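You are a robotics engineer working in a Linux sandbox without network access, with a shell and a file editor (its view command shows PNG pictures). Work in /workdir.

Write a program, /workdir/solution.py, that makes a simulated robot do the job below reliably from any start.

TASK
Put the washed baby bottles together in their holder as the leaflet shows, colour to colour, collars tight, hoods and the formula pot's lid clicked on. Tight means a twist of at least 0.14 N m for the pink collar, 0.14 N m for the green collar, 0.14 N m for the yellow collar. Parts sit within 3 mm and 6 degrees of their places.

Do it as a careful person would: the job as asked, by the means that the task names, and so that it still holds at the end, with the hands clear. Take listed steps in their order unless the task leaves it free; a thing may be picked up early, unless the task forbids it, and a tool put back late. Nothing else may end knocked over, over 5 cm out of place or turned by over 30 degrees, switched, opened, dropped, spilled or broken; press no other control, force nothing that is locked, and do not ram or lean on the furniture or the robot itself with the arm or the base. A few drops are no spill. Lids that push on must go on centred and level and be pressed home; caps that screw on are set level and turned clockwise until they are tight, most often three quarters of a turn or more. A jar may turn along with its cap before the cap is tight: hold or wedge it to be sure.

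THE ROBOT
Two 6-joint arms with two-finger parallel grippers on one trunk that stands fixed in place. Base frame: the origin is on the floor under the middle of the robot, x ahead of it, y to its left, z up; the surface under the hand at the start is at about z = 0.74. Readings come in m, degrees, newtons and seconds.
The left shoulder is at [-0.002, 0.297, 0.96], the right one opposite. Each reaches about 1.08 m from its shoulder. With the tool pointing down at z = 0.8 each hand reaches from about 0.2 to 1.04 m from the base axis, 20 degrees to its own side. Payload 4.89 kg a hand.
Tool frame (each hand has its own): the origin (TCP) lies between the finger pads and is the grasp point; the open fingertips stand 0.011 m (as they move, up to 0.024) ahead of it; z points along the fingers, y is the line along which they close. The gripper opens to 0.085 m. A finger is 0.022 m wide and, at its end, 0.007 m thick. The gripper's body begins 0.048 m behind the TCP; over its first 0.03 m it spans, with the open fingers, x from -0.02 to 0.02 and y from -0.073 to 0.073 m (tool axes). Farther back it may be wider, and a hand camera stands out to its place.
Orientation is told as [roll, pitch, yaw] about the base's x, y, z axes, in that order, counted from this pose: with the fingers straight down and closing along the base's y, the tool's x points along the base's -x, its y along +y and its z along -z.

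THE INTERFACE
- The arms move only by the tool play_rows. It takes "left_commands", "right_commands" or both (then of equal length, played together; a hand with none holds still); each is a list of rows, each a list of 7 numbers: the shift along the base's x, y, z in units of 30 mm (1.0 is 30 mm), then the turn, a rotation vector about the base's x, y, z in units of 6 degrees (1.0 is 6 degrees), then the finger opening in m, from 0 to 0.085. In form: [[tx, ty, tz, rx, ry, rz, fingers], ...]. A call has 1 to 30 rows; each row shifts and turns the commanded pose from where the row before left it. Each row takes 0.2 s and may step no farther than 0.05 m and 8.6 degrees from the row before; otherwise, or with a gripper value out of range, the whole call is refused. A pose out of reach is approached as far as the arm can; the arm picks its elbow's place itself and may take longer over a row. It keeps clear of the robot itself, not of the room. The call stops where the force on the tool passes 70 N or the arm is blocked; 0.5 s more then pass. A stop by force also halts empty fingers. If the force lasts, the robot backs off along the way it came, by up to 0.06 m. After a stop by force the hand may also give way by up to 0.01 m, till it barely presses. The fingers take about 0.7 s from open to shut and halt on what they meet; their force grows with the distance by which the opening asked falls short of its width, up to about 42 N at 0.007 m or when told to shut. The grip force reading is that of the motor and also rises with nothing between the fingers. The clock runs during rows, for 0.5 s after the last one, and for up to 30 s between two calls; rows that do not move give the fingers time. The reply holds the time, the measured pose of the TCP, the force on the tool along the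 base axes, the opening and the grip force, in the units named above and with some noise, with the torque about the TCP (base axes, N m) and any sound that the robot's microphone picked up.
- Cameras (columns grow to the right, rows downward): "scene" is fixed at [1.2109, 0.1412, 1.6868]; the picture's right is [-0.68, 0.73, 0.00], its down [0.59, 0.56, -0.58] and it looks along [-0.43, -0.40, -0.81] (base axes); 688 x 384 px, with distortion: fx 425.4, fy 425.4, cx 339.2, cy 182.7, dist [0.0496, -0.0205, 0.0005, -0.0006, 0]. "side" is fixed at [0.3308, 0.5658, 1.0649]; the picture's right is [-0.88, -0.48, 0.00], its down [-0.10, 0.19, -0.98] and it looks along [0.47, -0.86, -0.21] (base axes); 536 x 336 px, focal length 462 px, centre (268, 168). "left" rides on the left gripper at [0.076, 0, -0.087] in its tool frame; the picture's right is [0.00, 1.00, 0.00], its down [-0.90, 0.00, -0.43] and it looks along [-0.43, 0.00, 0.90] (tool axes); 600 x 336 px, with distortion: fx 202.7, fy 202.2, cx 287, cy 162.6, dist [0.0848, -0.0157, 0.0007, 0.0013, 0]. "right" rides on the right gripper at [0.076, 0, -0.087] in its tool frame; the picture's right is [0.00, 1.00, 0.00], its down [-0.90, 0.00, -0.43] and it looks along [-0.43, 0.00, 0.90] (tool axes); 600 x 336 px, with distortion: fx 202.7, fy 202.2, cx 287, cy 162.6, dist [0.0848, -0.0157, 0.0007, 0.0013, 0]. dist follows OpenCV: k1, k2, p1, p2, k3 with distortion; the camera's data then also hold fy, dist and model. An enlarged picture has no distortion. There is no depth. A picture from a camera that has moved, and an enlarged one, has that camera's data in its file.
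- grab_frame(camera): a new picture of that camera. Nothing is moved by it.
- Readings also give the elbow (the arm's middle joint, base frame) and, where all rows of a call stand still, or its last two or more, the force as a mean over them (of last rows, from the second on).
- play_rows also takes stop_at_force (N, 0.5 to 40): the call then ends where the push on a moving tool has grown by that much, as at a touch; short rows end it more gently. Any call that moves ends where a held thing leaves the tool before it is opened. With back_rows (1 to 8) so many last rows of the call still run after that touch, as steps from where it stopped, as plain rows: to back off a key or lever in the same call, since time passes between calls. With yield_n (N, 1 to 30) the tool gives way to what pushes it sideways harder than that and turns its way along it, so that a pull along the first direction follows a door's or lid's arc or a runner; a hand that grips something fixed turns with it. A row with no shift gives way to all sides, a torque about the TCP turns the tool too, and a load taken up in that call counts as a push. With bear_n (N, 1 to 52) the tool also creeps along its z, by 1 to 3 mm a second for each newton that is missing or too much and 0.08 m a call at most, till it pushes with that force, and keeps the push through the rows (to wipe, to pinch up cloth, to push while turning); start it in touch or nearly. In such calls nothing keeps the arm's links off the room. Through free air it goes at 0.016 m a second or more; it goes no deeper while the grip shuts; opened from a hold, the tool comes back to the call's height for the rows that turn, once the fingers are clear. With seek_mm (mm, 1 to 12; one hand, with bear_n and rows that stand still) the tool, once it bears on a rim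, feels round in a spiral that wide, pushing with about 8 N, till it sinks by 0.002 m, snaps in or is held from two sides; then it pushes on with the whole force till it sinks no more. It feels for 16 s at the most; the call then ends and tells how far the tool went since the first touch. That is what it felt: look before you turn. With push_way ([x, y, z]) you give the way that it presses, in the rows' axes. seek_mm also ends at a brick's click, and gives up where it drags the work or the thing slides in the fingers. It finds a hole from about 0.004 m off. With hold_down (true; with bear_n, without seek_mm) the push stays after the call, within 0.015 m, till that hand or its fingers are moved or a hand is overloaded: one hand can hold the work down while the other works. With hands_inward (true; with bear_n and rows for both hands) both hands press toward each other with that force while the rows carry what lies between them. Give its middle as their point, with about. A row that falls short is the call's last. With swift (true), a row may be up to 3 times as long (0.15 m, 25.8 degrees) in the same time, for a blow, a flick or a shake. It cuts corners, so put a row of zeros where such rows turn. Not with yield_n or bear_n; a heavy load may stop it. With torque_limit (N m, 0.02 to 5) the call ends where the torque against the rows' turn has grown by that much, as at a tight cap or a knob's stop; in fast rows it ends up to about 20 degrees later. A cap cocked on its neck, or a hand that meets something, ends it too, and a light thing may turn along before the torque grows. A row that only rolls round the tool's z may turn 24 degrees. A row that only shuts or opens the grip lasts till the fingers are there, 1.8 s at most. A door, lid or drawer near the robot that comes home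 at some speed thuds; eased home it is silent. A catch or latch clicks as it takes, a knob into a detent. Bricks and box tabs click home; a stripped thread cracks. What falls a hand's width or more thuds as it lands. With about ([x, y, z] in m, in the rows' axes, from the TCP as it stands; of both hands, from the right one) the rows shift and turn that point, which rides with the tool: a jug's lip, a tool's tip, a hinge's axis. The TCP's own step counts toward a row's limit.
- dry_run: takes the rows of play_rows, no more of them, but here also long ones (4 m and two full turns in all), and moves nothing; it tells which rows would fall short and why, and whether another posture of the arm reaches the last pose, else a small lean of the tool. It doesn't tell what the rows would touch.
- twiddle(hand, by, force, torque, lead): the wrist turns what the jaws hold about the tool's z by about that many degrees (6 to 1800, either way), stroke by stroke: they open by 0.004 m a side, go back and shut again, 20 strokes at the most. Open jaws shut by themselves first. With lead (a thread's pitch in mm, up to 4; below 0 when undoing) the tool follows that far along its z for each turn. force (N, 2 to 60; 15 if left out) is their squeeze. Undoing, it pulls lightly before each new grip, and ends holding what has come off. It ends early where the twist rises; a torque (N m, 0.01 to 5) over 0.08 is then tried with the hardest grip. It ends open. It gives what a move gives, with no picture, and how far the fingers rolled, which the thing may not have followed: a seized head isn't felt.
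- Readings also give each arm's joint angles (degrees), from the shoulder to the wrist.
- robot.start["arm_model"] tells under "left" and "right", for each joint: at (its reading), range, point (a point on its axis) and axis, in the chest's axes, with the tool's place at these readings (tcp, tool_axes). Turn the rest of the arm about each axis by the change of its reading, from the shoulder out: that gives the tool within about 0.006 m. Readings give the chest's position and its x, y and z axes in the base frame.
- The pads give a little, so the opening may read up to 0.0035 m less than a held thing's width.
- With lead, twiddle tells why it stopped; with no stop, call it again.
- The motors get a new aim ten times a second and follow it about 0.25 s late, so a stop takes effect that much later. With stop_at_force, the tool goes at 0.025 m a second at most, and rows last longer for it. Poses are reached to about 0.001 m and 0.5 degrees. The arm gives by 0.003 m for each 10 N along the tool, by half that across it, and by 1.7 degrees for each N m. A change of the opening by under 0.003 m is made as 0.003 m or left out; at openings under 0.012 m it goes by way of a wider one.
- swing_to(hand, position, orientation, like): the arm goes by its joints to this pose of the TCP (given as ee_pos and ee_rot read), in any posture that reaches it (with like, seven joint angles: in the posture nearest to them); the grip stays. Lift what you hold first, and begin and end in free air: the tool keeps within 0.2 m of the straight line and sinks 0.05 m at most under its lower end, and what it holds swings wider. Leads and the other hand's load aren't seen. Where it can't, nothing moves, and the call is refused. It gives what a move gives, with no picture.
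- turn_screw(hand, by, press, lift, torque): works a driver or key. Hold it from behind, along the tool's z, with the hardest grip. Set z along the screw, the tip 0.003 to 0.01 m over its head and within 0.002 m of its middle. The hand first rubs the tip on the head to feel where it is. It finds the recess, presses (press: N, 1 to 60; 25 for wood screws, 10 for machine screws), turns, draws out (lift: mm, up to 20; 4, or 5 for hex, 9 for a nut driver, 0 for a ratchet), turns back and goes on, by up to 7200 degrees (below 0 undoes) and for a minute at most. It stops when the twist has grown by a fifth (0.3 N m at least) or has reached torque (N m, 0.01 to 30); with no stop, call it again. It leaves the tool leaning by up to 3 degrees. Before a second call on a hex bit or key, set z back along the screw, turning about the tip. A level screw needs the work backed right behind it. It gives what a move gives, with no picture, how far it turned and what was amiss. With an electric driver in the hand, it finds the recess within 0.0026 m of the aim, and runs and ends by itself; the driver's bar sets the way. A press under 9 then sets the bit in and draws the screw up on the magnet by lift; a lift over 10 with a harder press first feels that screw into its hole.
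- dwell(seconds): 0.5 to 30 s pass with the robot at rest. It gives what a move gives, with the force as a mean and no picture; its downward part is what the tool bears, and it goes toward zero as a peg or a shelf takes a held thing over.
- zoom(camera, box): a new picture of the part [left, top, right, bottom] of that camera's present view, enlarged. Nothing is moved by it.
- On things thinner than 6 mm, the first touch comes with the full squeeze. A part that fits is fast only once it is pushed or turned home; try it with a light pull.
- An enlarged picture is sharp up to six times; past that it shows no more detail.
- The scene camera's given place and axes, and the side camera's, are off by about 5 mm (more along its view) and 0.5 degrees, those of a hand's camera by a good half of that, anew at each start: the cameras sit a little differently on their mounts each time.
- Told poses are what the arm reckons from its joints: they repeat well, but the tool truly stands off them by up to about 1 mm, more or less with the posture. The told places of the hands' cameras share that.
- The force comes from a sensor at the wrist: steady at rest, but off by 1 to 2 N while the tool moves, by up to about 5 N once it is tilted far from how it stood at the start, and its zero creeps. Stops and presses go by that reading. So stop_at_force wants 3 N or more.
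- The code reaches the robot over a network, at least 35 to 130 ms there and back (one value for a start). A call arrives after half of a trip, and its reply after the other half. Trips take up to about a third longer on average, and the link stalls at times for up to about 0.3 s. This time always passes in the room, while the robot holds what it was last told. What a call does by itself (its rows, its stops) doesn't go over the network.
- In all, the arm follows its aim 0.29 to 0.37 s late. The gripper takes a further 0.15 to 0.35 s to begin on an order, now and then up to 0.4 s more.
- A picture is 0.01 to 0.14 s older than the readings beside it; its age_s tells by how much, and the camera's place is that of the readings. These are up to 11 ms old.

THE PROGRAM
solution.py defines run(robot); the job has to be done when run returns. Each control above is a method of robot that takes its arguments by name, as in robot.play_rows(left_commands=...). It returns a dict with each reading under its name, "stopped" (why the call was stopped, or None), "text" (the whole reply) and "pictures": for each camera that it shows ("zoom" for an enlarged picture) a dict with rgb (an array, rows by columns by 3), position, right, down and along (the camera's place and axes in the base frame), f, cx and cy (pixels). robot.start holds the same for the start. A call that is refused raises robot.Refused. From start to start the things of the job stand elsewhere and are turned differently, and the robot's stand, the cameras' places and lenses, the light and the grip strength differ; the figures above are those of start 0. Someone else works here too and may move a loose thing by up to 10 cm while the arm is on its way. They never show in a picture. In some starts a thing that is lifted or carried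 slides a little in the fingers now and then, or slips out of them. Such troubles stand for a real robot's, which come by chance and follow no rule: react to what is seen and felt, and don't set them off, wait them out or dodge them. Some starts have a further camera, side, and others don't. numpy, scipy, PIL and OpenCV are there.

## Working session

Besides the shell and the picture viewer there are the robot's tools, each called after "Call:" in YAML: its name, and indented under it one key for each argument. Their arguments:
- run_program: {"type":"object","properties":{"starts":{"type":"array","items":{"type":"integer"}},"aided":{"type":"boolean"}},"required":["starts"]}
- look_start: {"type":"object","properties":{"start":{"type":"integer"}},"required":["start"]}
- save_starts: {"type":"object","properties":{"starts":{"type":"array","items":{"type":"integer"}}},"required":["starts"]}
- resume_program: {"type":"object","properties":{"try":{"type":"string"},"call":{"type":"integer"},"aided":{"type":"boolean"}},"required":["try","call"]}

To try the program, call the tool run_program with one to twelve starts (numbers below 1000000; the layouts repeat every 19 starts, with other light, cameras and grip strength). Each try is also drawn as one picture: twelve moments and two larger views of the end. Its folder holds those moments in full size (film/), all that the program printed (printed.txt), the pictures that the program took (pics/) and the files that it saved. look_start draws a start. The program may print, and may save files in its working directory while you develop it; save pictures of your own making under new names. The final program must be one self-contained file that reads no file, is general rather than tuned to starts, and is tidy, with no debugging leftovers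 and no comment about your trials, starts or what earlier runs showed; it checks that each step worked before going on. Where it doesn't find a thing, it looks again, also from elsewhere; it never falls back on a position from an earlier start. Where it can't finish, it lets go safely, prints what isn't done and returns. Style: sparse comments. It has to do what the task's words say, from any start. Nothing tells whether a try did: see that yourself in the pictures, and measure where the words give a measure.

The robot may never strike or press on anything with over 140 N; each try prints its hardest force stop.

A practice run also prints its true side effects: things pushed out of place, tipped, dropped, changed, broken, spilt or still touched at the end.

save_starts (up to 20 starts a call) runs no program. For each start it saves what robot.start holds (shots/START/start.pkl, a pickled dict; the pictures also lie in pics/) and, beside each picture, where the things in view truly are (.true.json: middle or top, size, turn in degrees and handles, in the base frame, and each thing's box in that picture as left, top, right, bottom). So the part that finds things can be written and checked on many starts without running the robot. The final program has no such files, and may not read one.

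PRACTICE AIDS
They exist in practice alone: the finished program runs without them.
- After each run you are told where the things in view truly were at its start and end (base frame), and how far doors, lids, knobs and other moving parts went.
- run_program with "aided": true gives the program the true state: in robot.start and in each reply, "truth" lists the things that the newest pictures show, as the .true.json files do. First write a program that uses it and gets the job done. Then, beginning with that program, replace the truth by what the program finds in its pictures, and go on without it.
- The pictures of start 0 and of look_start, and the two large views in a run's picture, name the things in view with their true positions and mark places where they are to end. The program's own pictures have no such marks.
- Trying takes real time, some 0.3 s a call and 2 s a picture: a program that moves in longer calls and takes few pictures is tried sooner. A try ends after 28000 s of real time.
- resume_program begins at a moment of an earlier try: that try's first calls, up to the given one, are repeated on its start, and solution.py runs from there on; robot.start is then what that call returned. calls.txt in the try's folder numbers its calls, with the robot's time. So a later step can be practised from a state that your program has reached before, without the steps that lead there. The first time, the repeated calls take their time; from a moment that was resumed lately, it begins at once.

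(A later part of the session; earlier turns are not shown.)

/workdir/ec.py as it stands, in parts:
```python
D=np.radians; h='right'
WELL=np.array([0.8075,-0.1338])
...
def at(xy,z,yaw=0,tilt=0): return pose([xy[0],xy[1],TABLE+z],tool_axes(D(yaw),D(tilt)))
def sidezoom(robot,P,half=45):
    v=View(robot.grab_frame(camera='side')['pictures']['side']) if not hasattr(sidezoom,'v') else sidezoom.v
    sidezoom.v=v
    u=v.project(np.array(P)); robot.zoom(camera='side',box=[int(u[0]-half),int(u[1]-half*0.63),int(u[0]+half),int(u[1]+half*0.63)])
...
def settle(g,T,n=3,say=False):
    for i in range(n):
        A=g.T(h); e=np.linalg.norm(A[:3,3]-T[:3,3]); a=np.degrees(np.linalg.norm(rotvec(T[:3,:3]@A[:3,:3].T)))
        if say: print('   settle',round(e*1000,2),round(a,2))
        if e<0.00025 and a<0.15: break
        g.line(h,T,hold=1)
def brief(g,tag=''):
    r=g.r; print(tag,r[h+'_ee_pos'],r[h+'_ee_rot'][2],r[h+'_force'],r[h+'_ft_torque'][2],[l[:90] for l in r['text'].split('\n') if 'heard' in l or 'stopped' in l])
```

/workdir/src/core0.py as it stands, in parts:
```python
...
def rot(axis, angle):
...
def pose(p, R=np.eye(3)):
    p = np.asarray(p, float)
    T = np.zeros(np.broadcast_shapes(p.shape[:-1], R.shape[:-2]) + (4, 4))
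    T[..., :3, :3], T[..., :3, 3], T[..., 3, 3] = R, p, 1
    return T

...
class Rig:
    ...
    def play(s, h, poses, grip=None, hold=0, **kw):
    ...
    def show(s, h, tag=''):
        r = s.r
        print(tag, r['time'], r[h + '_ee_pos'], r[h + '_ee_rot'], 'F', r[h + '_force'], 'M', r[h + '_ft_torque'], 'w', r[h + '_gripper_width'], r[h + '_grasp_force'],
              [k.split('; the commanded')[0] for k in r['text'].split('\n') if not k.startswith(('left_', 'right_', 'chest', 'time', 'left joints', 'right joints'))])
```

```bash
cd /workdir; cat src/fit0.py ec.py e3.py; ls runs; cat runs/015_start0/calls.txt | tail -30
```

```text
PROFILES = {
    'bottle': [(0.0225, 0), (0.025, 0.0025), (0.025, 0.084), (0.0235, 0.089), (0.0172, 0.097), (0.0172, 0.11)],
    'tube': [(0.003, 0), (0.004, 0.002), (0.004, 0.066), (0.0135, 0.078), (0.0135, 0.08), (0.017, 0.08), (0.017, 0.083), (0.0108, 0.083), (0.0108, 0.092), (0.0098, 0.093)],
    'teat': [(0.0165, 0), (0.0165, 0.003), (0.013, 0.003), (0.013, 0.011), (0.0118, 0.017), (0.009, 0.0215), (0.0055, 0.026), (0.005, 0.029), (0.0056, 0.033), (0.0036, 0.038)],
    'collar': [(0.023, 0), (0.023, 0.012), (0.0208, 0.012), (0.0208, 0.019), (0.02, 0.02)],
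    'hood': [(0.0235, 0), (0.0235, 0.037), (0.0222, 0.042), (0.018, 0.046)],
    'pot': [(0.023, 0), (0.025, 0.002), (0.025, 0.062)],
    'lid': [(0.027, 0), (0.027, 0.012), (0.026, 0.013)],
}
HUES = {'pink': -3, 'amber': 65, 'yellow': 78, 'green': 172, 'blue': 243, 'purple': 286}
CHROMA = np.array([[0.866, -0.866, 0], [0.5, 0.5, -1]], np.float32)

def circles(shape, n=24):
    a = np.linspace(0, 2 * np.pi, n, endpoint=False)
    r, z = np.array(PROFILES[shape]).T[:, :, None]
    return np.stack([r * np.cos(a), r * np.sin(a), z + 0 * a], -1)

def paint(mask, view, shape, T, scale=1.0, n=24):
    uv = (view.project(circles(shape, n) @ T[:3, :3].T + T[:3, 3]) * scale * 8).astype(np.int32)
    for a, b in zip(uv[:-1], uv[1:]):
        cv2.fillConvexPoly(mask, cv2.convexHull(np.r_[a, b]), 1, shift=3)
    return mask

def outline(view, shape, T):
    """Points of the part's outer silhouette and their outward normals, in the part's frame."""
    eye = (view.p - T[:3, 3]) @ T[:3, :3]
    prof = np.array(PROFILES[shape]); prof = np.r_[[[0, 0]], prof, [[0, prof[-1, 1]]]]
    step = np.diff(prof, axis=0)
    normal = np.c_[step[:, 1], -step[:, 0]] / np.linalg.norm(step, axis=1)[:, None]
    rho, bearing = np.hypot(eye[0], eye[1]), np.arctan2(eye[1], eye[0])
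    with np.errstate(divide='ignore', invalid='ignore'):
        facing = (prof[:-1, 0] * normal[:, 0] - normal[:, 1] * (eye[2] - prof[:-1, 1])) / (normal[:, 0] * rho + 1e-12)
    half = np.arccos(np.clip(facing, -1, 1))
    X, N = [], []
    for k in range(len(step)):
        if abs(facing[k]) < 1:
            n = int(np.linalg.norm(step[k]) / 0.0015) + 1
            r, z = (prof[k] + step[k] * ((np.arange(n) + 0.5) / n)[:, None]).T
            for a in (bearing - half[k], bearing + half[k]):
                X.append(np.c_[r * np.cos(a), r * np.sin(a), z])
                N.append(np.tile([normal[k, 0] * np.cos(a), normal[k, 0] * np.sin(a), normal[k, 1]], (n, 1)))
        if k and step[k - 1, 0] * step[k, 1] > step[k - 1, 1] * step[k, 0]:
            r, z = prof[k]
            a = np.linspace(-np.pi, np.pi, int(r * 4000), endpoint=False)
            a = a[(np.abs(a) < half[k]) != (np.abs(a) < half[k - 1])] + bearing
            P = np.c_[r * np.cos(a), r * np.sin(a), z + 0 * a]
            n = np.cross(np.c_[-np.sin(a), np.cos(a), 0 * a], P - eye)
            mean = normal[k] + normal[k - 1]
            n *= np.sign((n[:, 0] * np.cos(a) + n[:, 1] * np.sin(a)) * mean[0] + n[:, 2] * mean[1])[:, None]
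            X.append(P); N.append(n / np.linalg.norm(n, axis=1)[:, None])
    X, N = np.concatenate(X), np.concatenate(N)
    mask = paint(np.zeros(view.rgb.shape[:2], np.uint8), view, shape, T)
    gap = max(0.0012, 1.8 * np.linalg.norm(eye) / view.f[0])
    uv = np.round(view.project((X + gap * N) @ T[:3, :3].T + T[:3, 3])).astype(int)
    ok = ((uv >= 0) & (uv < mask.shape[::-1])).all(1)
    ok[ok] = mask[uv[ok, 1], uv[ok, 0]] == 0
    return X[ok], N[ok]

def edges(view, shape, colour, T, reach):
    X, N = outline(view, shape, T)
    if not len(X): return X, X, X, 0
    N = N @ T[:3, :3].T; P = X @ T[:3, :3].T + T[:3, 3]
    px = np.linalg.norm(P - view.p, axis=1).mean() / view.f[0]
    dt = max(0.6 * px, 0.0002); w = 3
    t = np.arange(-int(reach / dt) - w - 2, int(reach / dt) + w + 3) * dt
    col = view.sample(view.project(P[:, None] + N[:, None] * t[:, None])) / view.white
    h = np.radians(HUES[colour]); c = col @ CHROMA.T
    along, across = c @ [np.cos(h), np.sin(h)], c @ [-np.sin(h), np.cos(h)]
    sig = np.nan_to_num(np.maximum(along, 0))
    drop = (sig[:, :-2] - sig[:, 2:])[:, w - 1:len(t) - w - 1]
    tt = t[w:-w]
    i = np.arange(len(X))
    j = np.argmax(drop * np.exp(-0.5 * (tt / reach) ** 2), 1)
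    lo, hi = j, j + 2 * w
    inside, outside = sig[i, lo], sig[i, hi]
    ok = (inside > 0.1) & (outside < 0.45 * inside) & (np.abs(across[i, lo]) < 0.6 * inside) & np.isfinite(col[i, hi, 0])
    win = sig[i[:, None], lo[:, None] + np.arange(2 * w + 1)]
    frac = np.clip((win - outside[:, None]) / np.maximum(inside - outside, 1e-3)[:, None], 0.25, 0.75) * 2 - 0.5
    at = t[lo] + (frac.sum(1) - 0.5) * dt
    return X[ok], N[ok], (P + N * at[:, None])[ok], len(X)

def fit(views, shape, colour, place, x, sigma, reaches=(0.006, 0.004, 0.002, 0.0012)):
    x0 = np.array(x, float); x = np.r_[x0, 0]
    for reach in reaches:
        found = [edges(v, shape, colour, place(x[:-1]), reach) for v in views]
        X, N, E = (np.concatenate([f[k] for f in found]) for k in range(3))
        if len(X) < 12: return x0, 0, None
        def res(x):
            T = place(x[:-1])
            return np.r_[(((X @ T[:3, :3].T + T[:3, 3] - E) * N).sum(1) + x[-1]) / (reach / 4), (x[:-1] - x0) / sigma, x[-1] / 0.00005]
        r = least_squares(res, x, loss='cauchy', x_scale=np.r_[sigma, 0.001]); x = r.x
    e = r.fun[:len(X)] * reach / 4
    return x[:-1], (np.abs(e) < 0.0006).sum() / sum(f[3] for f in found), (X, e, x[-1])

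def upright(x): return pose([x[0], x[1], TABLE])
def lying_tube(x):
    R = rot(2, x[2]) @ rot(1, x[3])
    return pose(np.array([x[0], x[1], TABLE + x[4]]) - R[:, 2] * 0.0815, R)
D=np.radians; h='right'
WELL=np.array([0.8075,-0.1338])
def tip(w): return 0.011+np.sqrt(0.0575**2-(w/2-0.0055)**2)-0.044
def at(xy,z,yaw=0,tilt=0): return pose([xy[0],xy[1],TABLE+z],tool_axes(D(yaw),D(tilt)))
def sidezoom(robot,P,half=45):
    v=View(robot.grab_frame(camera='side')['pictures']['side']) if not hasattr(sidezoom,'v') else sidezoom.v
    sidezoom.v=v
    u=v.project(np.array(P)); robot.zoom(camera='side',box=[int(u[0]-half),int(u[1]-half*0.63),int(u[0]+half),int(u[1]+half*0.63)])
def handzoom(robot): robot.zoom(camera=h,box=[140,90,440,290])
def pick(g,G,w0,w1,tag,up=0.2):
    g.joint(h,shifted(G,UP*up),grip=w0); g.line(h,shifted(G,-G[:3,2]*0.04)); handzoom(g.robot); g.line(h,G,step=0.012,hold=1)
    g.play(h,[],grip=w1,hold=1); g.show(h,tag+' grip'); g.line(h,shifted(G,UP*up),hold=2); g.show(h,tag+' lifted'); handzoom(g.robot)
def settle(g,T,n=3,say=False):
    for i in range(n):
        A=g.T(h); e=np.linalg.norm(A[:3,3]-T[:3,3]); a=np.degrees(np.linalg.norm(rotvec(T[:3,:3]@A[:3,:3].T)))
        if say: print('   settle',round(e*1000,2),round(a,2))
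        if e<0.00025 and a<0.15: break
        g.line(h,T,hold=1)
def brief(g,tag=''):
    r=g.r; print(tag,r[h+'_ee_pos'],r[h+'_ee_rot'][2],r[h+'_force'],r[h+'_ft_torque'][2],[l[:90] for l in r['text'].split('\n') if 'heard' in l or 'stopped' in l])
def run(robot):
    g = Rig(robot); S=[*WELL,0.855]; g.grip[h]=0.0
    A=g.T(h)
    g.play(h,[],grip=0.058,hold=1)
    g.play(h,[shifted(A,UP*0.006)])
    A=g.T(h); g.play(h,[pose(A[:3,3],rot(2,D(22*k))@A[:3,:3]) for k in range(1,11)],hold=2)
    T=at(WELL,0.130,118); settle(g,T)
    g.play(h,[],grip=0.0,hold=1); brief(g,'shut')
    def rows(rs,**kw): g.r=robot.play_rows(right_commands=[[*(np.array(r[:3])/0.03),*(np.degrees(r[3:])/6),0.0] for r in np.array(rs,float).tolist()],**kw)
    rows([[0,0,-0.00006,0,0,-D(7.5)]]*16); brief(g,'run in')
    piv=np.r_[WELL,0.759]; ax=np.array([0,1.0,0])
    for i in range(12):
        A=g.T(h); w=ax*D(0.5); rows([[*np.cross(w,A[:3,3]-piv),*w],[0]*6,[0]*6]); g.show(h,f'lean {i}')
        F=np.array(g.r['right_force']); M=np.array(g.r['right_ft_torque'])+np.cross(A[:3,3]-piv,F)
        if abs(M@ax)>0.7: break
    z=g.T(h)[:3,2]
    for i in range(14):
        rows([[0,0,0,*(z*D(1.5))]]*2); brief(g,str(M.round(2)))
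        if g.r['right_ft_torque'][2]>0.3: break
    sidezoom(robot,[*WELL,0.83],60)
001_start0
003_start17
004_start0
005_start0
006_start0
007_start0
008_start0
009_start0
010_start0
011_start0
012_start0
013_start0
014_start0
015_start0
135 212.2 s play_rows
136 216.1 s play_rows
137 217.4 s play_rows
138 218.7 s play_rows
139 220.0 s play_rows
140 221.3 s play_rows
141 222.6 s play_rows
142 223.9 s play_rows
143 225.2 s play_rows
144 226.5 s play_rows
145 227.8 s play_rows
146 229.1 s play_rows
147 230.4 s play_rows
148 231.7 s play_rows
149 232.8 s play_rows
150 233.9 s play_rows
151 235.0 s play_rows
152 236.1 s play_rows
153 237.2 s play_rows
154 238.2 s play_rows
155 239.3 s play_rows
156 240.4 s play_rows
157 241.5 s play_rows
158 242.6 s play_rows
159 243.7 s play_rows
160 244.8 s play_rows
161 245.9 s play_rows
162 247.2 s play_rows
163 247.3 s grab_frame
164 247.4 s zoom
```

View /workdir/start0/pics/000_scene.png

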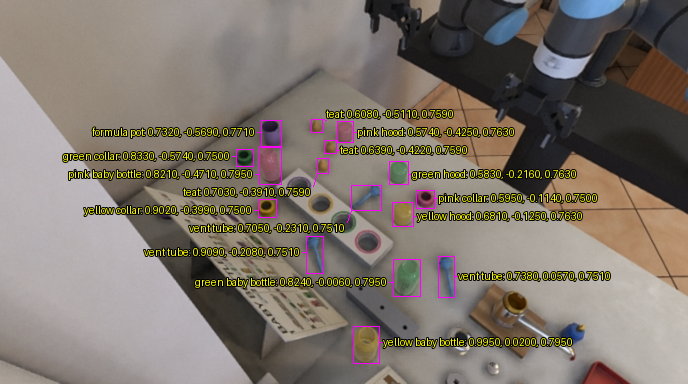

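```bash
cd /workdir; cat e1.py; echo ------; cat e2.py; echo -----; cat t1.py; cat truth.py; cat t6.py; cat cam.py; for r in 006 007 008 009 010 011 012 013 014; do echo $r $(wc -l < runs/${r}_start0/calls.txt) $(ls runs/${r}_start0); done
```

```text
def run(robot):
    g = Rig(robot); D=np.radians
    for h in SIDE:
        print(np.abs(fk(h, g.q(h)) - g.T(h)).max(), np.degrees(ik(h, g.T(h)) - g.q(h)))
    g.joint('left', pose([0.45, 0.35, 1.1], tool_axes(0)))
    for p, yaw, tilt in (([0.78,-0.28,1.0],0,0),([0.74,-0.28,0.92],0,0),([0.78,-0.28,0.95],80,0),([0.78,-0.28,0.95],-80,0),([0.78,-0.28,0.95],-155,0),([0.78,-0.28,0.95],-155,-20),([0.72,-0.28,0.95],0,25),([0.7,-0.45,1.08],0,20),([0.7,-0.1,1.08],0,30)):
        g.joint('right', pose(p, tool_axes(D(yaw), D(tilt))), hold=2); g.show('right')
        robot.grab_frame(camera='right'); robot.grab_frame(camera='side'); robot.grab_frame(camera='scene')
    g.joint('right', pose([0.45, -0.35, 1.1], tool_axes(0)))
    for p, yaw, tilt in (([0.7,0.1,1.08],0,30),([0.7,0.3,1.08],0,30),([0.75,0.2,1.0],0,20),([0.7,0.45,1.0],0,20)):
        g.joint('left', pose(p, tool_axes(D(yaw), D(tilt))), hold=2); g.show('left')
        robot.grab_frame(camera='left')
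    for w in (0.085,0.05,0.02):
      for yaw in (28,118):
        g.joint('left', pose([0.55,0.16,0.93], tool_axes(D(yaw), 0)), hold=2, grip=w); g.show('left')
        robot.zoom(camera='side', box=[120,0,420,190])
------
def run(robot):
    g = Rig(robot); S=[*WELL,0.86]
    g.joint('left', pose([0.4, 0.35, 1.1], tool_axes(0)))
    pick(g,at([0.8215,-0.4706],0.075,90),0.075,0.0,'bottle')
    g.line(h,at(WELL,0.2,90)); g.line(h,at(WELL,0.12,90),hold=2); g.show(h,'above')
    g.line(h,at(WELL,0.072,90),step=0.004,stop_at_force=5); g.show(h,'in')
    g.play(h,[],grip=0.07,hold=1); g.line(h,at(WELL,0.2,90)); handzoom(robot); sidezoom(robot,S)
    O=lying_tube([0.673,-0.224,2.964,1.396,0.017]); F=O[:3,3]+O[:3,2]*0.0815
    R=tool_axes(2.964-np.pi,D(35)); G=pose(F-R[:,2]*0.016,R)
    pick(g,G,0.055,0.0,'tube')
    R=tool_axes(D(-140),D(-45)); P=pose(np.r_[WELL,TABLE+0.004+0.11+0.0015]-R[:,2]*0.016,R)
    g.joint(h,shifted(P,UP*0.1),hold=2); g.show(h,'over'); sidezoom(robot,[*WELL,0.9],60); handzoom(robot)
    g.line(h,shifted(P,UP*0.02),step=0.01); g.show(h,'partly')
    g.line(h,shifted(P,UP*0.008),step=0.003,stop_at_force=4); g.show(h,'touch'); sidezoom(robot,S)
    g.play(h,[],grip=0.05,hold=1); g.show(h,'open'); g.line(h,shifted(P,UP*0.08)); sidezoom(robot,S)
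    pick(g,at([0.640,-0.421],0.029,0),0.05,0.0,'teat')
    g.joint(h,at(WELL,0.2,60)); g.line(h,at(WELL,0.165,60),hold=2); handzoom(robot)
    g.line(h,at(WELL,0.14,60),step=0.003,stop_at_force=4); g.show(h,'teat on'); sidezoom(robot,S)
    g.play(h,[],grip=0.05,hold=1); g.line(h,at(WELL,0.22,60)); sidezoom(robot,S); handzoom(robot)
    pick(g,at([0.597,-0.1134],0.024,0),0.07,0.0,'collar')
    g.joint(h,at(WELL,0.22,90)); g.line(h,at(WELL,0.15,90),step=0.01,hold=2); handzoom(robot)
    g.line(h,at(WELL,0.12,90),step=0.003,stop_at_force=4); g.show(h,'collar on'); sidezoom(robot,S)
-----
exec(open('src/core0.py').read()); exec(open('src/cam0.py').read())
import cam, glob
np.set_printoptions(precision=4,suppress=True,linewidth=150)
fs=sorted(glob.glob('runs/005_start0/pics/*right.png'))[1:8]
V=[View(cam.load(f)) for f in fs]
print(V[0].onto([[228,135],[277,135],[326,135],[377,135]],0.77))
c0=V[0].onto([[228,135],[277,135],[326,135],[377,135]],0.77)
x=np.r_[c0.mean(0),0,0.08,0.031,np.zeros(6)]
def centres(x): return x[:3]+np.outer((np.arange(4)-1.5)*x[4],[-np.sin(x[3]),np.cos(x[3]),0])
for it in range(4):
    obs=[]
    for v in V:
        v.correct(x[6:])
        for k,c in enumerate(centres(x)):
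            a=np.linspace(0,2*np.pi,48,endpoint=False); rs=x[5]+np.linspace(-0.008,0.008,33)
            d=np.c_[np.cos(a),np.sin(a),0*a]
            col=v.sample(v.project(c+d[:,None]*rs[None,:,None]))
            n=col/col.sum(-1,keepdims=True); w=np.nanmedian(n[:,-2:].reshape(-1,3),0)
            ch=np.linalg.norm(n-w,axis=-1); pk=np.nanmedian(ch.max(1))
            wt=np.clip(ch/pk-0.3,0,0.4)
            ok=(ch.max(1)>0.6*pk)&(wt[:,0]==0)&(wt[:,-1]==0)&(col.sum(-1).min(1)>100)
            if ok.sum()<20: continue
            r=(wt[ok]*rs).sum(1)/wt[ok].sum(1)
            if it==3 and v is V[1]: print(k,np.median(r),np.median((ch[ok]>pk/2).sum(1))*0.0005)
            obs.append((v,k,v.project(c+d[ok]*r[:,None])))
    def res(x):
        C=centres(x); o=[]
        for v,k,uv in obs:
            v.correct(x[6:]); o.append((np.linalg.norm(v.onto(uv,x[2])-C[k],axis=1)-x[5])/0.0003)
        return np.r_[np.concatenate(o),x[6:9]/0.003,x[9:]/0.005]
    r=least_squares(res,x,loss='soft_l1',x_scale=0.001); x=r.x; print(x,np.std(r.fun),len(obs))
np.save('v/x0.npy',x)
for v,k,uv in obs:
    v.correct(x[6:]); P=v.onto(uv,x[2])[:,:2]-centres(x)[k][:2]
    f=least_squares(lambda c:np.linalg.norm(P-c[:2],axis=1)-c[2],[0,0,0.03]); print(V.index(v),k,np.round(f.x*1000,2),round(np.std(f.fun)*1000,2),end=' | ' if k<3 else '\n')
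import json, glob, pickle
def truth(i):
    d={}
    for f in glob.glob(f'shots/{i}/pics/*.true.json'):
        for t in json.load(open(f))['things']:
            d[(t['name'],tuple(t['centre']))]=t
    return list(d.values())
from t2 import *
exec(open('src/fit0.py').read())
from dv import overlay; from tile import tile
def white(v):
    p=v.rgb.reshape(-1,3); p=p[p.sum(1)>200]; w=np.median(p,0)
    for _ in range(4):
        n=p/w; k=np.linalg.norm(n@CHROMA.T,axis=1)<0.15*n.mean(1); w=np.median(p[k],0)
    v.white=w; return v
W0=white(V(4)).white
def Z(run,n):
    v=View(cam.load(glob.glob(f'runs/{run}*/pics/{n:03d}_*.png')[0]),x[6:]); v.white=W0; return v
if __name__=='__main__':
    np.set_printoptions(precision=4)
    ims=[]
    for n,shape,col,p in ((5,'bottle','pink',[0.8215,-0.4706]),(44,'teat','amber',[0.64,-0.421]),(64,'collar','pink',[0.597,-0.1134])):
        v=Z('006',n); y,q,d=fit([v],shape,col,upright,p,np.array([.01,.01])); print(shape,y,q,d[2]); ims.append(overlay(v,shape,upright(y),outline,350))
    for n,shape,col,p in ((10,'bottle','pink',[0.8214,-0.4712,1.0144-0.0755]),(69,'collar','pink',[0.5967,-0.1133,0.9644-0.024])):
        v=Z('006',n); pl=lambda y:pose(np.array(p)+y[:3],turn([y[3],y[4],0]))
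        y,q,d=fit([v],shape,col,pl,np.zeros(5),np.array([.01,.01,.01,.1,.1])); print(shape,y,q,d[2]); ims.append(overlay(v,shape,pl(y),outline,350))
    v=Z('006',53)
    v=V(8); a=np.radians(np.arange(200,340,10))+np.pi/2*3; rs=np.arange(0.022,0.034,0.0005)
    c=x[:3]+[0,-0.04,0]
    for a0 in (180,0,90):
        a=np.radians(np.arange(a0-20,a0+20,5)); d=np.c_[np.cos(a),np.sin(a),0*a]
        print(a0,v.sample(v.project(c+d[:,None]*rs[None,:,None])).mean(0)[:,2].round())
    cv2.imwrite('v/a.png',tile(ims,5))
import numpy as np, cv2, json, pickle
def load(png):
    d=json.load(open(png.replace('.png','.json')))
    d={k:(np.array(v) if isinstance(v,list) else v) for k,v in d.items()}
    d['rgb']=cv2.imread(png)[:,:,::-1].copy()
    return d
def Rm(p):
    R=np.array([p['right'],p['down'],p['along']],float)
    u,_,v=np.linalg.svd(R); return u@v
def proj(p,P):
    c=(np.asarray(P,float)-p['position'])@Rm(p).T
    x,y=c[...,0]/c[...,2],c[...,1]/c[...,2]
    if 'dist' in p:
        k1,k2,p1,p2,k3=p['dist']; r=x*x+y*y; g=1+k1*r+k2*r*r+k3*r**3
        x,y=x*g+2*p1*x*y+p2*(r+2*x*x), y*g+p1*(r+2*y*y)+2*p2*x*y
    return np.stack([p['f']*x+p['cx'],p.get('fy',p['f'])*y+p['cy']],-1)
def ray(p,uv):
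    uv=np.asarray(uv,float).reshape(-1,2)
    K=np.array([[p['f'],0,p['cx']],[0,p.get('fy',p['f']),p['cy']],[0,0,1]])
    n=cv2.undistortPoints(uv[:,None],K,np.array(p.get('dist',np.zeros(5)),float))[:,0]
    return np.c_[n,np.ones(len(n))]@Rm(p)
def onz(p,uv,z):
    d=ray(p,uv); return p['position']+d*((z-p['position'][2])/d[:,2])[:,None]
def topview(p,z,x0=0.25,x1=1.25,y0=-0.9,y1=0.6,res=0.002):
    xs=np.arange(x1,x0,-res); ys=np.arange(y1,y0,-res)
    X,Y=np.meshgrid(xs,ys,indexing='ij')
    uv=proj(p,np.stack([X,Y,np.full_like(X,z)],-1)).astype(np.float32)
    return cv2.remap(p['rgb'],uv[...,0],uv[...,1],cv2.INTER_LINEAR)
006 60 calls.txt film film.png pics printed.txt solution.py
007 57 calls.txt film film.png pics printed.txt solution.py
008 49 calls.txt film film.png printed.txt solution.py
009 88 calls.txt film film.png pics printed.txt solution.py
010 103 calls.txt film film.png pics printed.txt solution.py
011 128 calls.txt film film.png pics printed.txt solution.py
012 130 calls.txt film film.png pics printed.txt solution.py
013 154 calls.txt film film.png pics printed.txt solution.py
014 180 calls.txt film film.png pics printed.txt solution.py
```

```bash
cd /workdir; sed -n 120,140p runs/015_start0/calls.txt; head -c 2500 runs/015_start0/printed.txt; echo; sed -n '/^def run/,$p' runs/014_start0/solution.py; cut -c1-200 runs/014_start0/printed.txt | tail -32
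```

```text
120 192.0 s play_rows
121 193.5 s play_rows
122 195.0 s play_rows
123 196.5 s play_rows
124 196.6 s zoom
125 198.1 s play_rows
126 199.6 s play_rows
127 201.1 s play_rows
128 201.2 s zoom
129 202.9 s play_rows
130 203.8 s play_rows
131 206.9 s play_rows
132 207.9 s play_rows
133 209.0 s play_rows
134 210.1 s play_rows
135 212.2 s play_rows
136 216.1 s play_rows
137 217.4 s play_rows
138 218.7 s play_rows
139 220.0 s play_rows
140 221.3 s play_rows
shut [0.8072, -0.1341, 0.8701] 118.1 [-0.2, -0.1, 0.0] 0.01 []
run in [0.8066, -0.1337, 0.8693] -2.1 [-0.9, -1.3, 3.4] 0.05 []
lean 0 217.4 [0.8079, -0.1333, 0.8694] [-0.4, 0.6, -2.3] F [-0.7, 0.0, 2.8] M [0.15, 0.12, 0.01] w 0.0481 41.3 []
lean 1 218.7 [0.8094, -0.1334, 0.8693] [-0.4, 1.3, -2.3] F [-0.6, -0.2, 2.8] M [0.03, -0.01, 0.01] w 0.0481 41.3 []
lean 2 220.0 [0.8094, -0.1334, 0.8693] [-0.4, 1.3, -2.3] F [-0.7, -0.3, 2.9] M [0.05, -0.04, 0.0] w 0.0481 42.1 []
lean 3 221.3 [0.8109, -0.1334, 0.8695] [-0.4, 2.0, -2.4] F [-1.2, -0.4, 4.0] M [0.01, -0.07, 0.01] w 0.0481 42.2 []
lean 4 222.6 [0.8124, -0.1333, 0.8698] [-0.4, 2.6, -2.0] F [-1.6, -1.2, 5.4] M [0.08, -0.06, -0.03] w 0.0481 41.2 []
lean 5 223.9 [0.813, -0.1334, 0.8699] [-0.4, 3.2, -2.1] F [-1.2, -0.4, 4.3] M [0.02, -0.13, -0.02] w 0.0481 41.4 []
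lean 6 225.2 [0.8143, -0.1334, 0.87] [-0.4, 3.8, -2.2] F [-1.5, -0.5, 5.0] M [0.02, -0.11, -0.01] w 0.0481 41.5 []
lean 7 226.5 [0.8147, -0.1337, 0.87] [-0.4, 4.0, -2.2] F [-2.2, -0.1, 5.8] M [0.11, -0.02, 0.0] w 0.0481 41.5 []
lean 8 227.8 [0.816, -0.1337, 0.8702] [-0.4, 4.7, -2.3] F [-1.7, -0.8, 5.3] M [0.09, 0.07, -0.01] w 0.0481 41.7 []
lean 9 229.1 [0.8173, -0.1335, 0.8703] [-0.4, 5.4, -2.4] F [-1.8, -0.7, 4.5] M [0.04, 0.08, -0.01] w 0.0481 41.4 []
lean 10 230.4 [0.8176, -0.1335, 0.8702] [-0.5, 5.6, -2.2] F [-2.2, -1.0, 6.7] M [0.09, 0.01, -0.07] w 0.0481 41.6 []
lean 11 231.7 [0.8188, -0.1334, 0.8703] [-0.5, 6.2, -2.2] F [-3.3, -0.6, 7.8] M [0.01, -0.08, -0.01] w 0.0481 41.0 []
[ 0.08 -0.53 -0.02] [0.8185, -0.1336, 0.8702] -4.9 [-1.7, -0.1, 8.0] 0.08 []
[ 0.08 -0.53 -0.02] [0.8189, -0.1335, 0.8702] -8.0 [-2.9, 0.2, 7.4] 0.06 []
[ 0.08 -0.53 -0.02] [0.8188, -0.1333, 0.8702] -11.1 [-2.7, -0.4, 7.6] 0.05 []
[ 0.08 -0.53 -0.02] [0.8189, -0.1335, 0.8702] -14.0 [-1.4, 0.2, 6.9] 0.05 []
[ 0.08 -0.53 -0.02] [0.819, -0.1332, 0.8702] -17.1 [-2.6, -0.3, 7.0] 0.06 []
[ 0.08 -0.53 -0.02] [0.8189, -0.1331, 0.8702] -20.1 [-1.2, -0.2, 7.2] 0.06 []
[ 0.08 -0.53 -0.02] [0.8192, -0.1335, 0.8702] -23.0 [-0.6, -0.5, 7.2] 0.06 []
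[ 0.08 -0.53 -0.02] [0.8192, -0.1333, 0.8703] -26.0 [-2.0, -0.4, 7.1] 0.08 []
[ 0.08 -0.53 -0.02] [0.819, -0.1335, 0.8702] -28.9 [-3.0, -0.1, 7.2] 0.13 []
[ 0.08 -0.53 -0.02] [0.819, -0.1333, 0.8702] -31.9 [-2.4, -0.5, 7.0] 0.15 []
[ 0.08 -0.53 -0.02] [0.8186, -0.133, 0.8703] -34.8 [-2.3, -0.2, 6.5] 0.17 []
[ 0.08 -0.53 -0.02] [0.819, -0.1335, 0.8703] -37.7 [-2.3, 0.0, 7.4] 0.15 []
[ 0.08 -0.53 -0.02] [0.8191, -0.133, 0.8702] -40.9 [-3.0, -
def run(robot):
    g = Rig(robot); S=[*WELL,0.855]; g.grip[h]=0.0
    A=g.T(h)
    g.play(h,[],grip=0.058,hold=1)
    g.play(h,[shifted(A,UP*0.006)])
    A=g.T(h); g.play(h,[pose(A[:3,3],rot(2,D(22*k))@A[:3,:3]) for k in range(1,10)],hold=2)
    T=at(WELL,0.129,72); settle(g,T,say=True)
    g.play(h,[],grip=0.0,hold=1); brief(g,'shut')
    for F in (15,25,35):
      g.play(h,[],hold=8,bear_n=F); brief(g,f'bear {F}')
      for i in range(4):
        A=g.T(h)
        g.play(h,[pose(A[:3,3],rot(2,-D(1.5*k))@A[:3,:3]) for k in range(1,5)],bear_n=F,torque_limit=0.4); brief(g)
      sidezoom(robot,[*WELL,0.83],60)
   settle 0.52 0.42
   settle 0.47 0.17
   settle 0.47 0.17
shut [0.807, -0.1344, 0.8698] 71.9 [0.5, -0.5, 0.2] 0.0 []
bear 15 [0.8075, -0.1342, 0.8693] 71.9 [-1.1, -1.4, 15.1] 0.02 []
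 [0.8082, -0.1343, 0.8692] 66.3 [-2.0, -1.1, 14.9] 0.06 []
 [0.8078, -0.1343, 0.8692] 60.5 [-0.9, -0.3, 14.9] 0.06 []
 [0.8077, -0.134, 0.8692] 54.2 [-2.1, -1.2, 14.9] 0.04 []
 [0.8077, -0.134, 0.8692] 48.3 [-2.3, -1.4, 15.3] 0.06 []
bear 25 [0.8084, -0.1339, 0.8689] 48.1 [-2.9, -1.4, 25.8] 0.0 []
 [0.8087, -0.1339, 0.8688] 42.4 [-3.4, -1.2, 25.7] 0.1 []
 [0.8086, -0.1339, 0.8688] 36.3 [-3.0, -1.0, 23.8] 0.1 []
 [0.8087, -0.1338, 0.8687] 30.4 [-2.5, -0.6, 25.6] 0.06 []
 [0.8084, -0.1338, 0.8687] 24.6 [-1.1, -1.1, 24.7] 0.11 []
bear 35 [0.809, -0.1338, 0.8683] 24.3 [-2.8, -1.7, 34.7] 0.0 []
 [0.8094, -0.1339, 0.8681] 21.9 [-1.5, -0.2, 3.2] 0.02 ['stopped in row 3 (right hand): the torque grew by the amount asked; the commanded pose is ']
 [0.8106, -0.1337, 0.8673] 16.6 [-7.1, -1.6, 34.8] 0.18 []
 [0.8109, -0.134, 0.8669] 10.7 [-5.1, -2.6, 34.1] 0.17 []
 [0.8115, -0.1339, 0.8675] 7.0 [-2.9, 0.0, 3.9] 0.01 ['stopped in row 4 (right hand): the torque grew by the amount asked; the commanded pose is ']
```

```bash
cd /workdir; cat > e4.py <<'EOF'
def tr(g,robot):
    r=robot.zoom(camera='side',box=[200,100,400,226])
    T=r['truth']; T=T['things'] if isinstance(T,dict) else T
    return [{k:v for k,v in t.items() if k not in('box','size')} for t in T if t['name'] in('pink collar','pink baby bottle')]
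def run(robot):
    g = Rig(robot); S=[*WELL,0.855]; g.grip[h]=0.0
    print(tr(g,robot))
    g.play(h,[],grip=0.058,hold=1)
    A=g.T(h); g.play(h,[pose(A[:3,3],rot(2,D(22*k))@A[:3,:3]) for k in range(1,7)],hold=2)
    T=at(WELL,0.129,130); settle(g,T,say=True)
    g.play(h,[],grip=0.0,hold=1); brief(g,'shut')
    for F in (30,45,52):
      g.play(h,[],hold=8,bear_n=F); brief(g,f'bear {F}')
      for i in range(6):
        g.r=robot.play_rows(right_commands=[[0,0,0,0,0,-0.4,0]]*4,bear_n=F); g.show(h)
        print('     ',[t.get('turn') for t in tr(g,robot)])
      print(tr(g,robot))
EOF
cat src/core0.py src/cam0.py src/fit0.py ec.py e4.py > solution.py
```

```text
(no output)
```

Call:
resume_program:
  try: "runs/015_start0"
  call: 136
  aided: true

```text
start 0: the program ran to its end; ended at 261 s after 49 calls; force stops 0; side effects: feed pink is still touched; feed pink collar is still touched; picture: runs/016_start0/film.png
truly, at the start (base frame, m): pink baby bottle middle [0.821, -0.471, 0.795], turned 53.0 degrees; vent tube middle [0.738, 0.057, 0.751], turned -42.0 degrees; teat middle [0.703, -0.391, 0.759], turned 116.0 degrees; green baby bottle middle [0.824, -0.006, 0.795], turned 106.0 degrees; vent tube middle [0.909, -0.208, 0.751], turned -29.0 degrees; teat middle [0.639, -0.422, 0.759], turned 172.0 degrees; yellow baby bottle middle [0.995, 0.02, 0.795], turned 24.0 degrees; vent tube middle [0.705, -0.231, 0.751], turned -100.0 degrees; teat middle [0.608, -0.511, 0.759], turned -98.0 degrees; formula pot middle [0.732, -0.569, 0.771], turned 77.0 degrees; pink collar middle [0.595, -0.114, 0.75], turned -67.0 degrees; pink hood middle [0.574, -0.425, 0.763], turned -14.0 degrees; green collar middle [0.833, -0.574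, 0.75], turned -80.0 degrees; green hood middle [0.583, -0.216, 0.763], turned 56.0 degrees; yellow collar middle [0.902, -0.399, 0.75], turned 63.0 degrees; yellow hood middle [0.681, -0.125, 0.763], turned -5.0 degrees
truly, at the end (base frame, m): pink baby bottle middle [0.811, -0.133, 0.801], turned -136.0 degrees; vent tube middle [0.738, 0.057, 0.751], turned -42.0 degrees; teat middle [0.703, -0.391, 0.759], turned 116.0 degrees; green baby bottle middle [0.824, -0.006, 0.795], turned 106.0 degrees; vent tube middle [0.909, -0.208, 0.751], turned -29.0 degrees; teat middle [0.811, -0.133, 0.878], turned 52.0 degrees; yellow baby bottle middle [0.995, 0.02, 0.795], turned 24.0 degrees; teat middle [0.608, -0.511, 0.759], turned -98.0 degrees; formula pot middle [0.732, -0.569, 0.771], turned 77.0 degrees; pink collar middle [0.811, -0.133, 0.854], turned 22.0 degrees; pink hood middle [0.574, -0.425, 0.763], turned -14.0 degrees; green collar middle [0.833, -0.574, 0.75], turned -80.0 degrees; green hood middle [0.583, -0.216, 0.763], turned 56.0 degrees; yellow collar middle [0.902, -0.399, 0.75], turned 63.0 degrees; yellow hood middle [0.681, -0.125, 0.763], turned -5.0 degrees; formula pot lid middle [1.076, -0.581, 0.746], turned -79.0 degrees
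086, -0.1333, 0.8673] [-0.7, 0.1, 72.6] F [-3.5, -1.6, 30.7] M [0.07, 0.2, 0.25] w 0.0468 41.4 []
      [None, None]
[{'name': 'pink baby bottle', 'centre': [0.808, -0.133, 0.801], 'yaw': -24.0, 'tilt': 1, 'foot_top_z': [0.745, 0.856]}, {'name': 'pink collar', 'centre': [0.809, -0.132, 0.855], 'yaw': 134.0, 'tilt': 1, 'foot_top_z': [0.844, 0.865]}]
bear 45 [0.8093, -0.133, 0.8631] 72.3 [-4.6, -2.2, 43.3] 0.06 []
 240.8 [0.8092, -0.1332, 0.8541] [-0.4, -0.4, 63.1] F [-4.0, -0.3, 35.4] M [0.31, 0.27, 0.29] w 0.0468 40.7 []
      [None, None]
 242.4 [0.8096, -0.1329, 0.8537] [-0.2, -0.5, 53.6] F [-5.3, -1.3, 44.4] M [0.32, 0.36, 0.23] w 0.0468 41.1 []
      [None, None]
 244.0 [0.8094, -0.1331, 0.8537] [-0.3, -0.8, 44.3] F [-6.0, -0.6, 45.4] M [0.17, 0.29, 0.29] w 0.0468 40.7 []
      [None, None]
 245.6 [0.8095, -0.1332, 0.8536] [-0.4, -0.8, 34.4] F [-4.7, -1.8, 45.7] M [0.16, 0.33, 0.32] w 0.0468 41.3 []
      [None, None]
 247.2 [0.8101, -0.1327, 0.8535] [-0.3, -0.6, 24.9] F [-4.7, -2.4, 45.1] M [0.14, 0.21, 0.25] w 0.0468 41.1 []
      [None, None]
 248.8 [0.8101, -0.1331, 0.8535] [-0.2, -0.7, 15.4] F [-3.8, -2.9, 44.0] M [0.19, 0.29, 0.32] w 0.0468 41.2 []
      [None, None]
[{'name': 'pink baby bottle', 'centre': [0.81, -0.133, 0.801], 'yaw': -79.0, 'tilt': 1, 'foot_top_z': [0.745, 0.856]}, {'name': 'pink collar', 'centre': [0.81, -0.133, 0.854], 'yaw': 79.0, 'tilt': 1, 'foot_top_z': [0.844, 0.865]}]
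bear 52 [0.8105, -0.133, 0.8533] 14.7 [-5.4, -1.6, 52.5] 0.01 []
 252.8 [0.8109, -0.133, 0.8532] [0.0, -1.0, 5.8] F [-4.8, -1.1, 50.8] M [0.03, 0.15, 0.28] w 0.0468 41.7 []
      [None, None]
 254.4 [0.8107, -0.133, 0.853] [0.0, -1.3, -3.7] F [-4.8, -2.6, 52.5] M [0.01, 0.18, 0.33] w 0.0468 42.0 []
      [None, None]
 256.1 [0.811, -0.1332, 0.853] [0.1, -1.2, -13.3] F [-3.7, -2.4, 53.1] M [-0.11, 0.15, 0.26] w 0.0468 41.4 []
      [None, None]
 257.7 [0.8111, -0.1333, 0.8532] [0.1, -1.2, -23.0] F [-3.8, -2.0, 51.3] M [-0.16, 0.1, 0.38] w 0.0468 42.0 []
      [None, None]
 259.2 [0.8111, -0.1337, 0.8531] [0.2, -1.1, -32.7] F [-3.8, -2.6, 51.0] M [-0.22, -0.06, 0.37] w 0.0468 41.7 []
      [None, None]
 260.9 [0.811, -0.1334, 0.853] [0.3, -1.2, -42.3] F [-3.0, -2.7, 52.8] M [-0.23, 0.03, 0.42] w 0.0468 41.7 []
      [None, None]
[{'name': 'pink baby bottle', 'centre': [0.811, -0.133, 0.801], 'yaw': -136.0, 'tilt': 0, 'foot_top_z': [0.745, 0.856]}, {'name': 'pink collar', 'centre': [0.811, -0.133, 0.854], 'yaw': 22.0, 'tilt': 0, 'foot_top_z': [0.844, 0.865]}]
```

```bash
cd /workdir; head -n 22 runs/016_start0/printed.txt | grep -v None | cut -c1-300
```

```text
[{'name': 'pink baby bottle', 'centre': [0.806, -0.134, 0.801], 'yaw': 10.0, 'tilt': 0, 'foot_top_z': [0.746, 0.856]}, {'name': 'pink collar', 'centre': [0.806, -0.134, 0.855], 'yaw': -169.0, 'tilt': 0, 'foot_top_z': [0.845, 0.865]}]
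   settle 1.24 0.36
   settle 0.37 0.28
   settle 0.41 0.36
shut [0.8075, -0.1341, 0.8681] 129.7 [-0.2, -0.8, 0.2] 0.01 []
bear 30 [0.808, -0.1341, 0.8676] 129.7 [-3.0, -2.5, 30.7] 0.03 []
 228.8 [0.8086, -0.1338, 0.8676] [-0.4, 0.5, 120.4] F [-4.3, -3.2, 30.5] M [-0.08, 0.39, 0.1] w 0.0468 41.8 []
 230.4 [0.8088, -0.134, 0.8675] [-0.6, 0.4, 110.9] F [-3.7, -2.2, 28.3] M [-0.02, 0.25, 0.13] w 0.0468 41.7 []
 232.0 [0.8088, -0.1338, 0.8674] [-0.7, 0.3, 101.3] F [-3.5, -1.9, 30.4] M [-0.06, 0.36, 0.14] w 0.0468 41.7 []
 233.6 [0.8085, -0.1336, 0.8674] [-0.7, 0.1, 92.0] F [-4.0, -2.6, 30.8] M [-0.03, 0.43, 0.19] w 0.0468 41.7 []
 235.2 [0.8084, -0.1337, 0.8674] [-0.7, 0.1, 82.2] F [-3.5, -1.9, 30.2] M [0.06, 0.22, 0.21] w 0.0468 41.8 []
 236.8 [0.8086, -0.1333, 0.8673] [-0.7, 0.1, 72.6] F [-3.5, -1.6, 30.7] M [0.07, 0.2, 0.25] w 0.0468 41.4 []
[{'name': 'pink baby bottle', 'centre': [0.808, -0.133, 0.801], 'yaw': -24.0, 'tilt': 1, 'foot_top_z': [0.745, 0.856]}, {'name': 'pink collar', 'centre': [0.809, -0.132, 0.855], 'yaw': 134.0, 'tilt': 1, 'foot_top_z': [0.844, 0.865]}]
bear 45 [0.8093, -0.133, 0.8631] 72.3 [-4.6, -2.2, 43.3] 0.06 []
 240.8 [0.8092, -0.1332, 0.8541] [-0.4, -0.4, 63.1] F [-4.0, -0.3, 35.4] M [0.31, 0.27, 0.29] w 0.0468 40.7 []
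```

```bash
cd /workdir; cat > e4.py <<'EOF'
def tr(g,robot):
    r=robot.zoom(camera='side',box=[200,100,400,226])
    T=r['truth']; T=T['things'] if isinstance(T,dict) else T
    T={t['name']:t for t in T}; c,b=T['pink collar'],T['pink baby bottle']
    return (c['yaw']-b['yaw'])%360,b['yaw'],b['tilt'],b['centre']
def run(robot):
    g = Rig(robot); S=[*WELL,0.855]; g.grip[h]=0.0
    print(tr(g,robot))
    g.play(h,[],grip=0.058,hold=1)
    A=g.T(h); g.play(h,[pose(A[:3,3],rot(2,D(22*k))@A[:3,:3]) for k in range(1,7)],hold=2)
    T=at(WELL,0.129,130); settle(g,T)
    g.play(h,[],grip=0.0,hold=1); brief(g,'shut')
    def rows(rs,**kw): g.r=robot.play_rows(right_commands=[[*(np.array(r[:3])/0.03),*(np.degrees(r[3:])/6),0.0] for r in np.array(rs,float).tolist()],**kw)
    piv=np.r_[WELL,0.759]; ax=np.array([0,-1.0,0])
    def lean(d,n):
        A=g.T(h); w=ax*D(d)/n; rows([[*np.cross(w,A[:3,3]-piv),*w]]*n+[[0]*6]*2,bear_n=15)
    def say(tag):
        A=g.T(h); F=np.array(g.r['right_force']); M=np.array(g.r['right_ft_torque'])
        print(tag,g.r['right_ee_pos'],round(np.degrees(np.arccos(-A[2,2])),1),F,M,'Mw',round((M+np.cross(A[:3,3]-piv,F))@ax,2),'tw',round(-M@A[:3,2],2),g.r['stopped'])
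    lean(4,4); say('lean')
    for k in range(6):
        lean(1,2); say('lean')
        for i in range(3):
            z=g.T(h)[:3,2]
            rows([[0,0,0,*(z*D(2))]]*3+[[0]*6]*2,bear_n=15); say('  turn')
        print(tr(g,robot))
        if -np.array(g.r['right_ft_torque'])@g.T(h)[:3,2]>0.45: break
    sidezoom(robot,[*WELL,0.83],60)
EOF
cat src/core0.py src/cam0.py src/fit0.py ec.py e4.py > solution.py
```

```text
(no output)
```

Call:
resume_program:
  try: "runs/015_start0"
  call: 136
  aided: true

```text
start 0: the program ran to its end; ended at 267 s after 40 calls; force stops 0; side effects: feed pink collar is still touched; picture: runs/017_start0/film.png
truly, at the start (base frame, m): pink baby bottle middle [0.821, -0.471, 0.795], turned 53.0 degrees; vent tube middle [0.738, 0.057, 0.751], turned -42.0 degrees; teat middle [0.703, -0.391, 0.759], turned 116.0 degrees; green baby bottle middle [0.824, -0.006, 0.795], turned 106.0 degrees; vent tube middle [0.909, -0.208, 0.751], turned -29.0 degrees; teat middle [0.639, -0.422, 0.759], turned 172.0 degrees; yellow baby bottle middle [0.995, 0.02, 0.795], turned 24.0 degrees; vent tube middle [0.705, -0.231, 0.751], turned -100.0 degrees; teat middle [0.608, -0.511, 0.759], turned -98.0 degrees; formula pot middle [0.732, -0.569, 0.771], turned 77.0 degrees; pink collar middle [0.595, -0.114, 0.75], turned -67.0 degrees; pink hood middle [0.574, -0.425, 0.763], turned -14.0 degrees; green collar middle [0.833, -0.574, 0.75], turned -80.0 degrees; green hood middle [0.583, -0.216, 0.763], turned 56.0 degrees; yellow collar middle [0.902, -0.399, 0.75], turned 63.0 degrees; yellow hood middle [0.681, -0.125, 0.763], turned -5.0 degrees
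truly, at the end (base frame, m): pink baby bottle middle [0.801, -0.134, 0.803], turned -75.0 degrees; vent tube middle [0.738, 0.057, 0.751], turned -42.0 degrees; teat middle [0.703, -0.391, 0.759], turned 116.0 degrees; green baby bottle middle [0.824, -0.006, 0.795], turned 106.0 degrees; vent tube middle [0.909, -0.208, 0.751], turned -29.0 degrees; teat middle [0.792, -0.134, 0.879], turned 113.0 degrees; yellow baby bottle middle [0.995, 0.02, 0.795], turned 24.0 degrees; teat middle [0.608, -0.511, 0.759], turned -98.0 degrees; formula pot middle [0.732, -0.569, 0.771], turned 77.0 degrees; pink collar middle [0.794, -0.134, 0.856], turned 83.0 degrees; pink hood middle [0.574, -0.425, 0.763], turned -14.0 degrees; green collar middle [0.833, -0.574, 0.75], turned -80.0 degrees; green hood middle [0.583, -0.216, 0.763], turned 56.0 degrees; yellow collar middle [0.902, -0.399, 0.75], turned 63.0 degrees; yellow hood middle [0.681, -0.125, 0.763], turned -5.0 degrees; formula pot lid middle [1.076, -0.581, 0.746], turned -79.0 degrees
0.869] 5.2 [ 0.1 -2.1 15.5] [-0.01  0.3   0.02] Mw -0.44 tw 0.02 None
  turn [0.7987, -0.135, 0.8689] 5.4 [ 0.1 -3.2 14. ] [-0.28  0.22  0.04] Mw -0.35 tw 0.07 None
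  turn [0.7988, -0.1351, 0.8689] 5.2 [-1.2 -2.4 14.5] [-0.2   0.26  0.05] Mw -0.25 tw 0.07 None
  turn [0.7987, -0.1352, 0.8688] 5.2 [-1.1 -2.3 14.7] [-0.14  0.3   0.05] Mw -0.31 tw 0.06 None
(174.0, 0.0, 5, [0.804, -0.134, 0.802])
lean [0.797, -0.1344, 0.869] 6.3 [-1.3 -1.1 15.7] [-0.23  0.22  0.02] Mw -0.24 tw 0.05 None
  turn [0.7972, -0.1343, 0.8689] 6.3 [-1.4 -2.7 15.9] [-0.06  0.22  0.04] Mw -0.23 tw 0.05 None
  turn [0.7972, -0.1339, 0.8689] 6.4 [-1.1 -0.9 15.5] [-0.09  0.24  0.09] Mw -0.28 tw 0.1 None
  turn [0.797, -0.1339, 0.8689] 6.5 [-2.4 -2.3 15.4] [-0.06  0.27  0.08] Mw -0.17 tw 0.09 None
(163.0, -8.0, 6, [0.803, -0.134, 0.802])
lean [0.7953, -0.1339, 0.869] 7.3 [ 0.1 -0.6 15.5] [0.02 0.14 0.05] Mw -0.34 tw 0.05 None
  turn [0.7952, -0.1341, 0.8689] 7.5 [ 1.2 -0.7 15.5] [-0.04  0.36  0.09] Mw -0.68 tw 0.09 None
  turn [0.7952, -0.1341, 0.8689] 7.5 [ 0.7 -0.8 15.6] [0.   0.34 0.12] Mw -0.61 tw 0.12 None
  turn [0.7954, -0.1341, 0.8688] 7.4 [-1.1 -1.2 15.1] [-0.07  0.13  0.05] Mw -0.19 tw 0.06 None
(158.0, -21.0, 6, [0.803, -0.134, 0.803])
lean [0.7935, -0.134, 0.8688] 8.6 [ 1.  -0.7 17.2] [ 0.03  0.32 -0.01] Mw -0.67 tw -0.01 None
  turn [0.7933, -0.1344, 0.8689] 8.8 [ 1.1 -1.5 13.9] [0.07 0.17 0.23] Mw -0.49 tw 0.22 None
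  turn [0.7937, -0.1341, 0.8689] 8.5 [ 2.1 -1.9 15.4] [0.02 0.16 0.21] Mw -0.6 tw 0.2 None
  turn [0.7937, -0.1339, 0.8688] 8.8 [ 1.2 -2.  15.8] [-0.03  0.01  0.11] Mw -0.36 tw 0.11 None
(158.0, -39.0, 7, [0.802, -0.134, 0.803])
lean [0.7919, -0.1337, 0.8692] 9.8 [ 3.4 -0.7 15.3] [ 0.06  0.16 -0.01] Mw -0.77 tw -0.02 None
  turn [0.7918, -0.1338, 0.8689] 10.0 [ 1.8 -0.8 15.5] [-0.08  0.03  0.09] Mw -0.47 tw 0.1 None
  turn [0.7923, -0.1342, 0.869] 9.7 [ 2.  -2.5 14.9] [-0.04  0.02  0.28] Mw -0.47 tw 0.28 None
  turn [0.7924, -0.1347, 0.8686] 9.8 [ 3.1 -1.4 16.3] [ 0.02 -0.01  0.23] Mw -0.58 tw 0.22 None
(158.0, -57.0, 7, [0.802, -0.134, 0.803])
lean [0.7906, -0.1341, 0.869] 10.9 [ 3.4 -1.5 15.6] [ 0.04 -0.03  0.04] Mw -0.61 tw 0.03 None
  turn [0.7908, -0.1347, 0.8687] 11.1 [ 3.9 -1.  14.7] [-0.03 -0.09  0.07] Mw -0.58 tw 0.07 None
  turn [0.7905, -0.1345, 0.8686] 11.4 [ 3.4 -1.9 15.8] [-0.13 -0.27  0.17] Mw -0.37 tw 0.19 None
  turn [0.7913, -0.1347, 0.8686] 11.0 [ 3.7 -2.8 15.4] [-0.29  0.01  0.22] Mw -0.66 tw 0.27 None
(158.0, -75.0, 7, [0.801, -0.134, 0.803])
```

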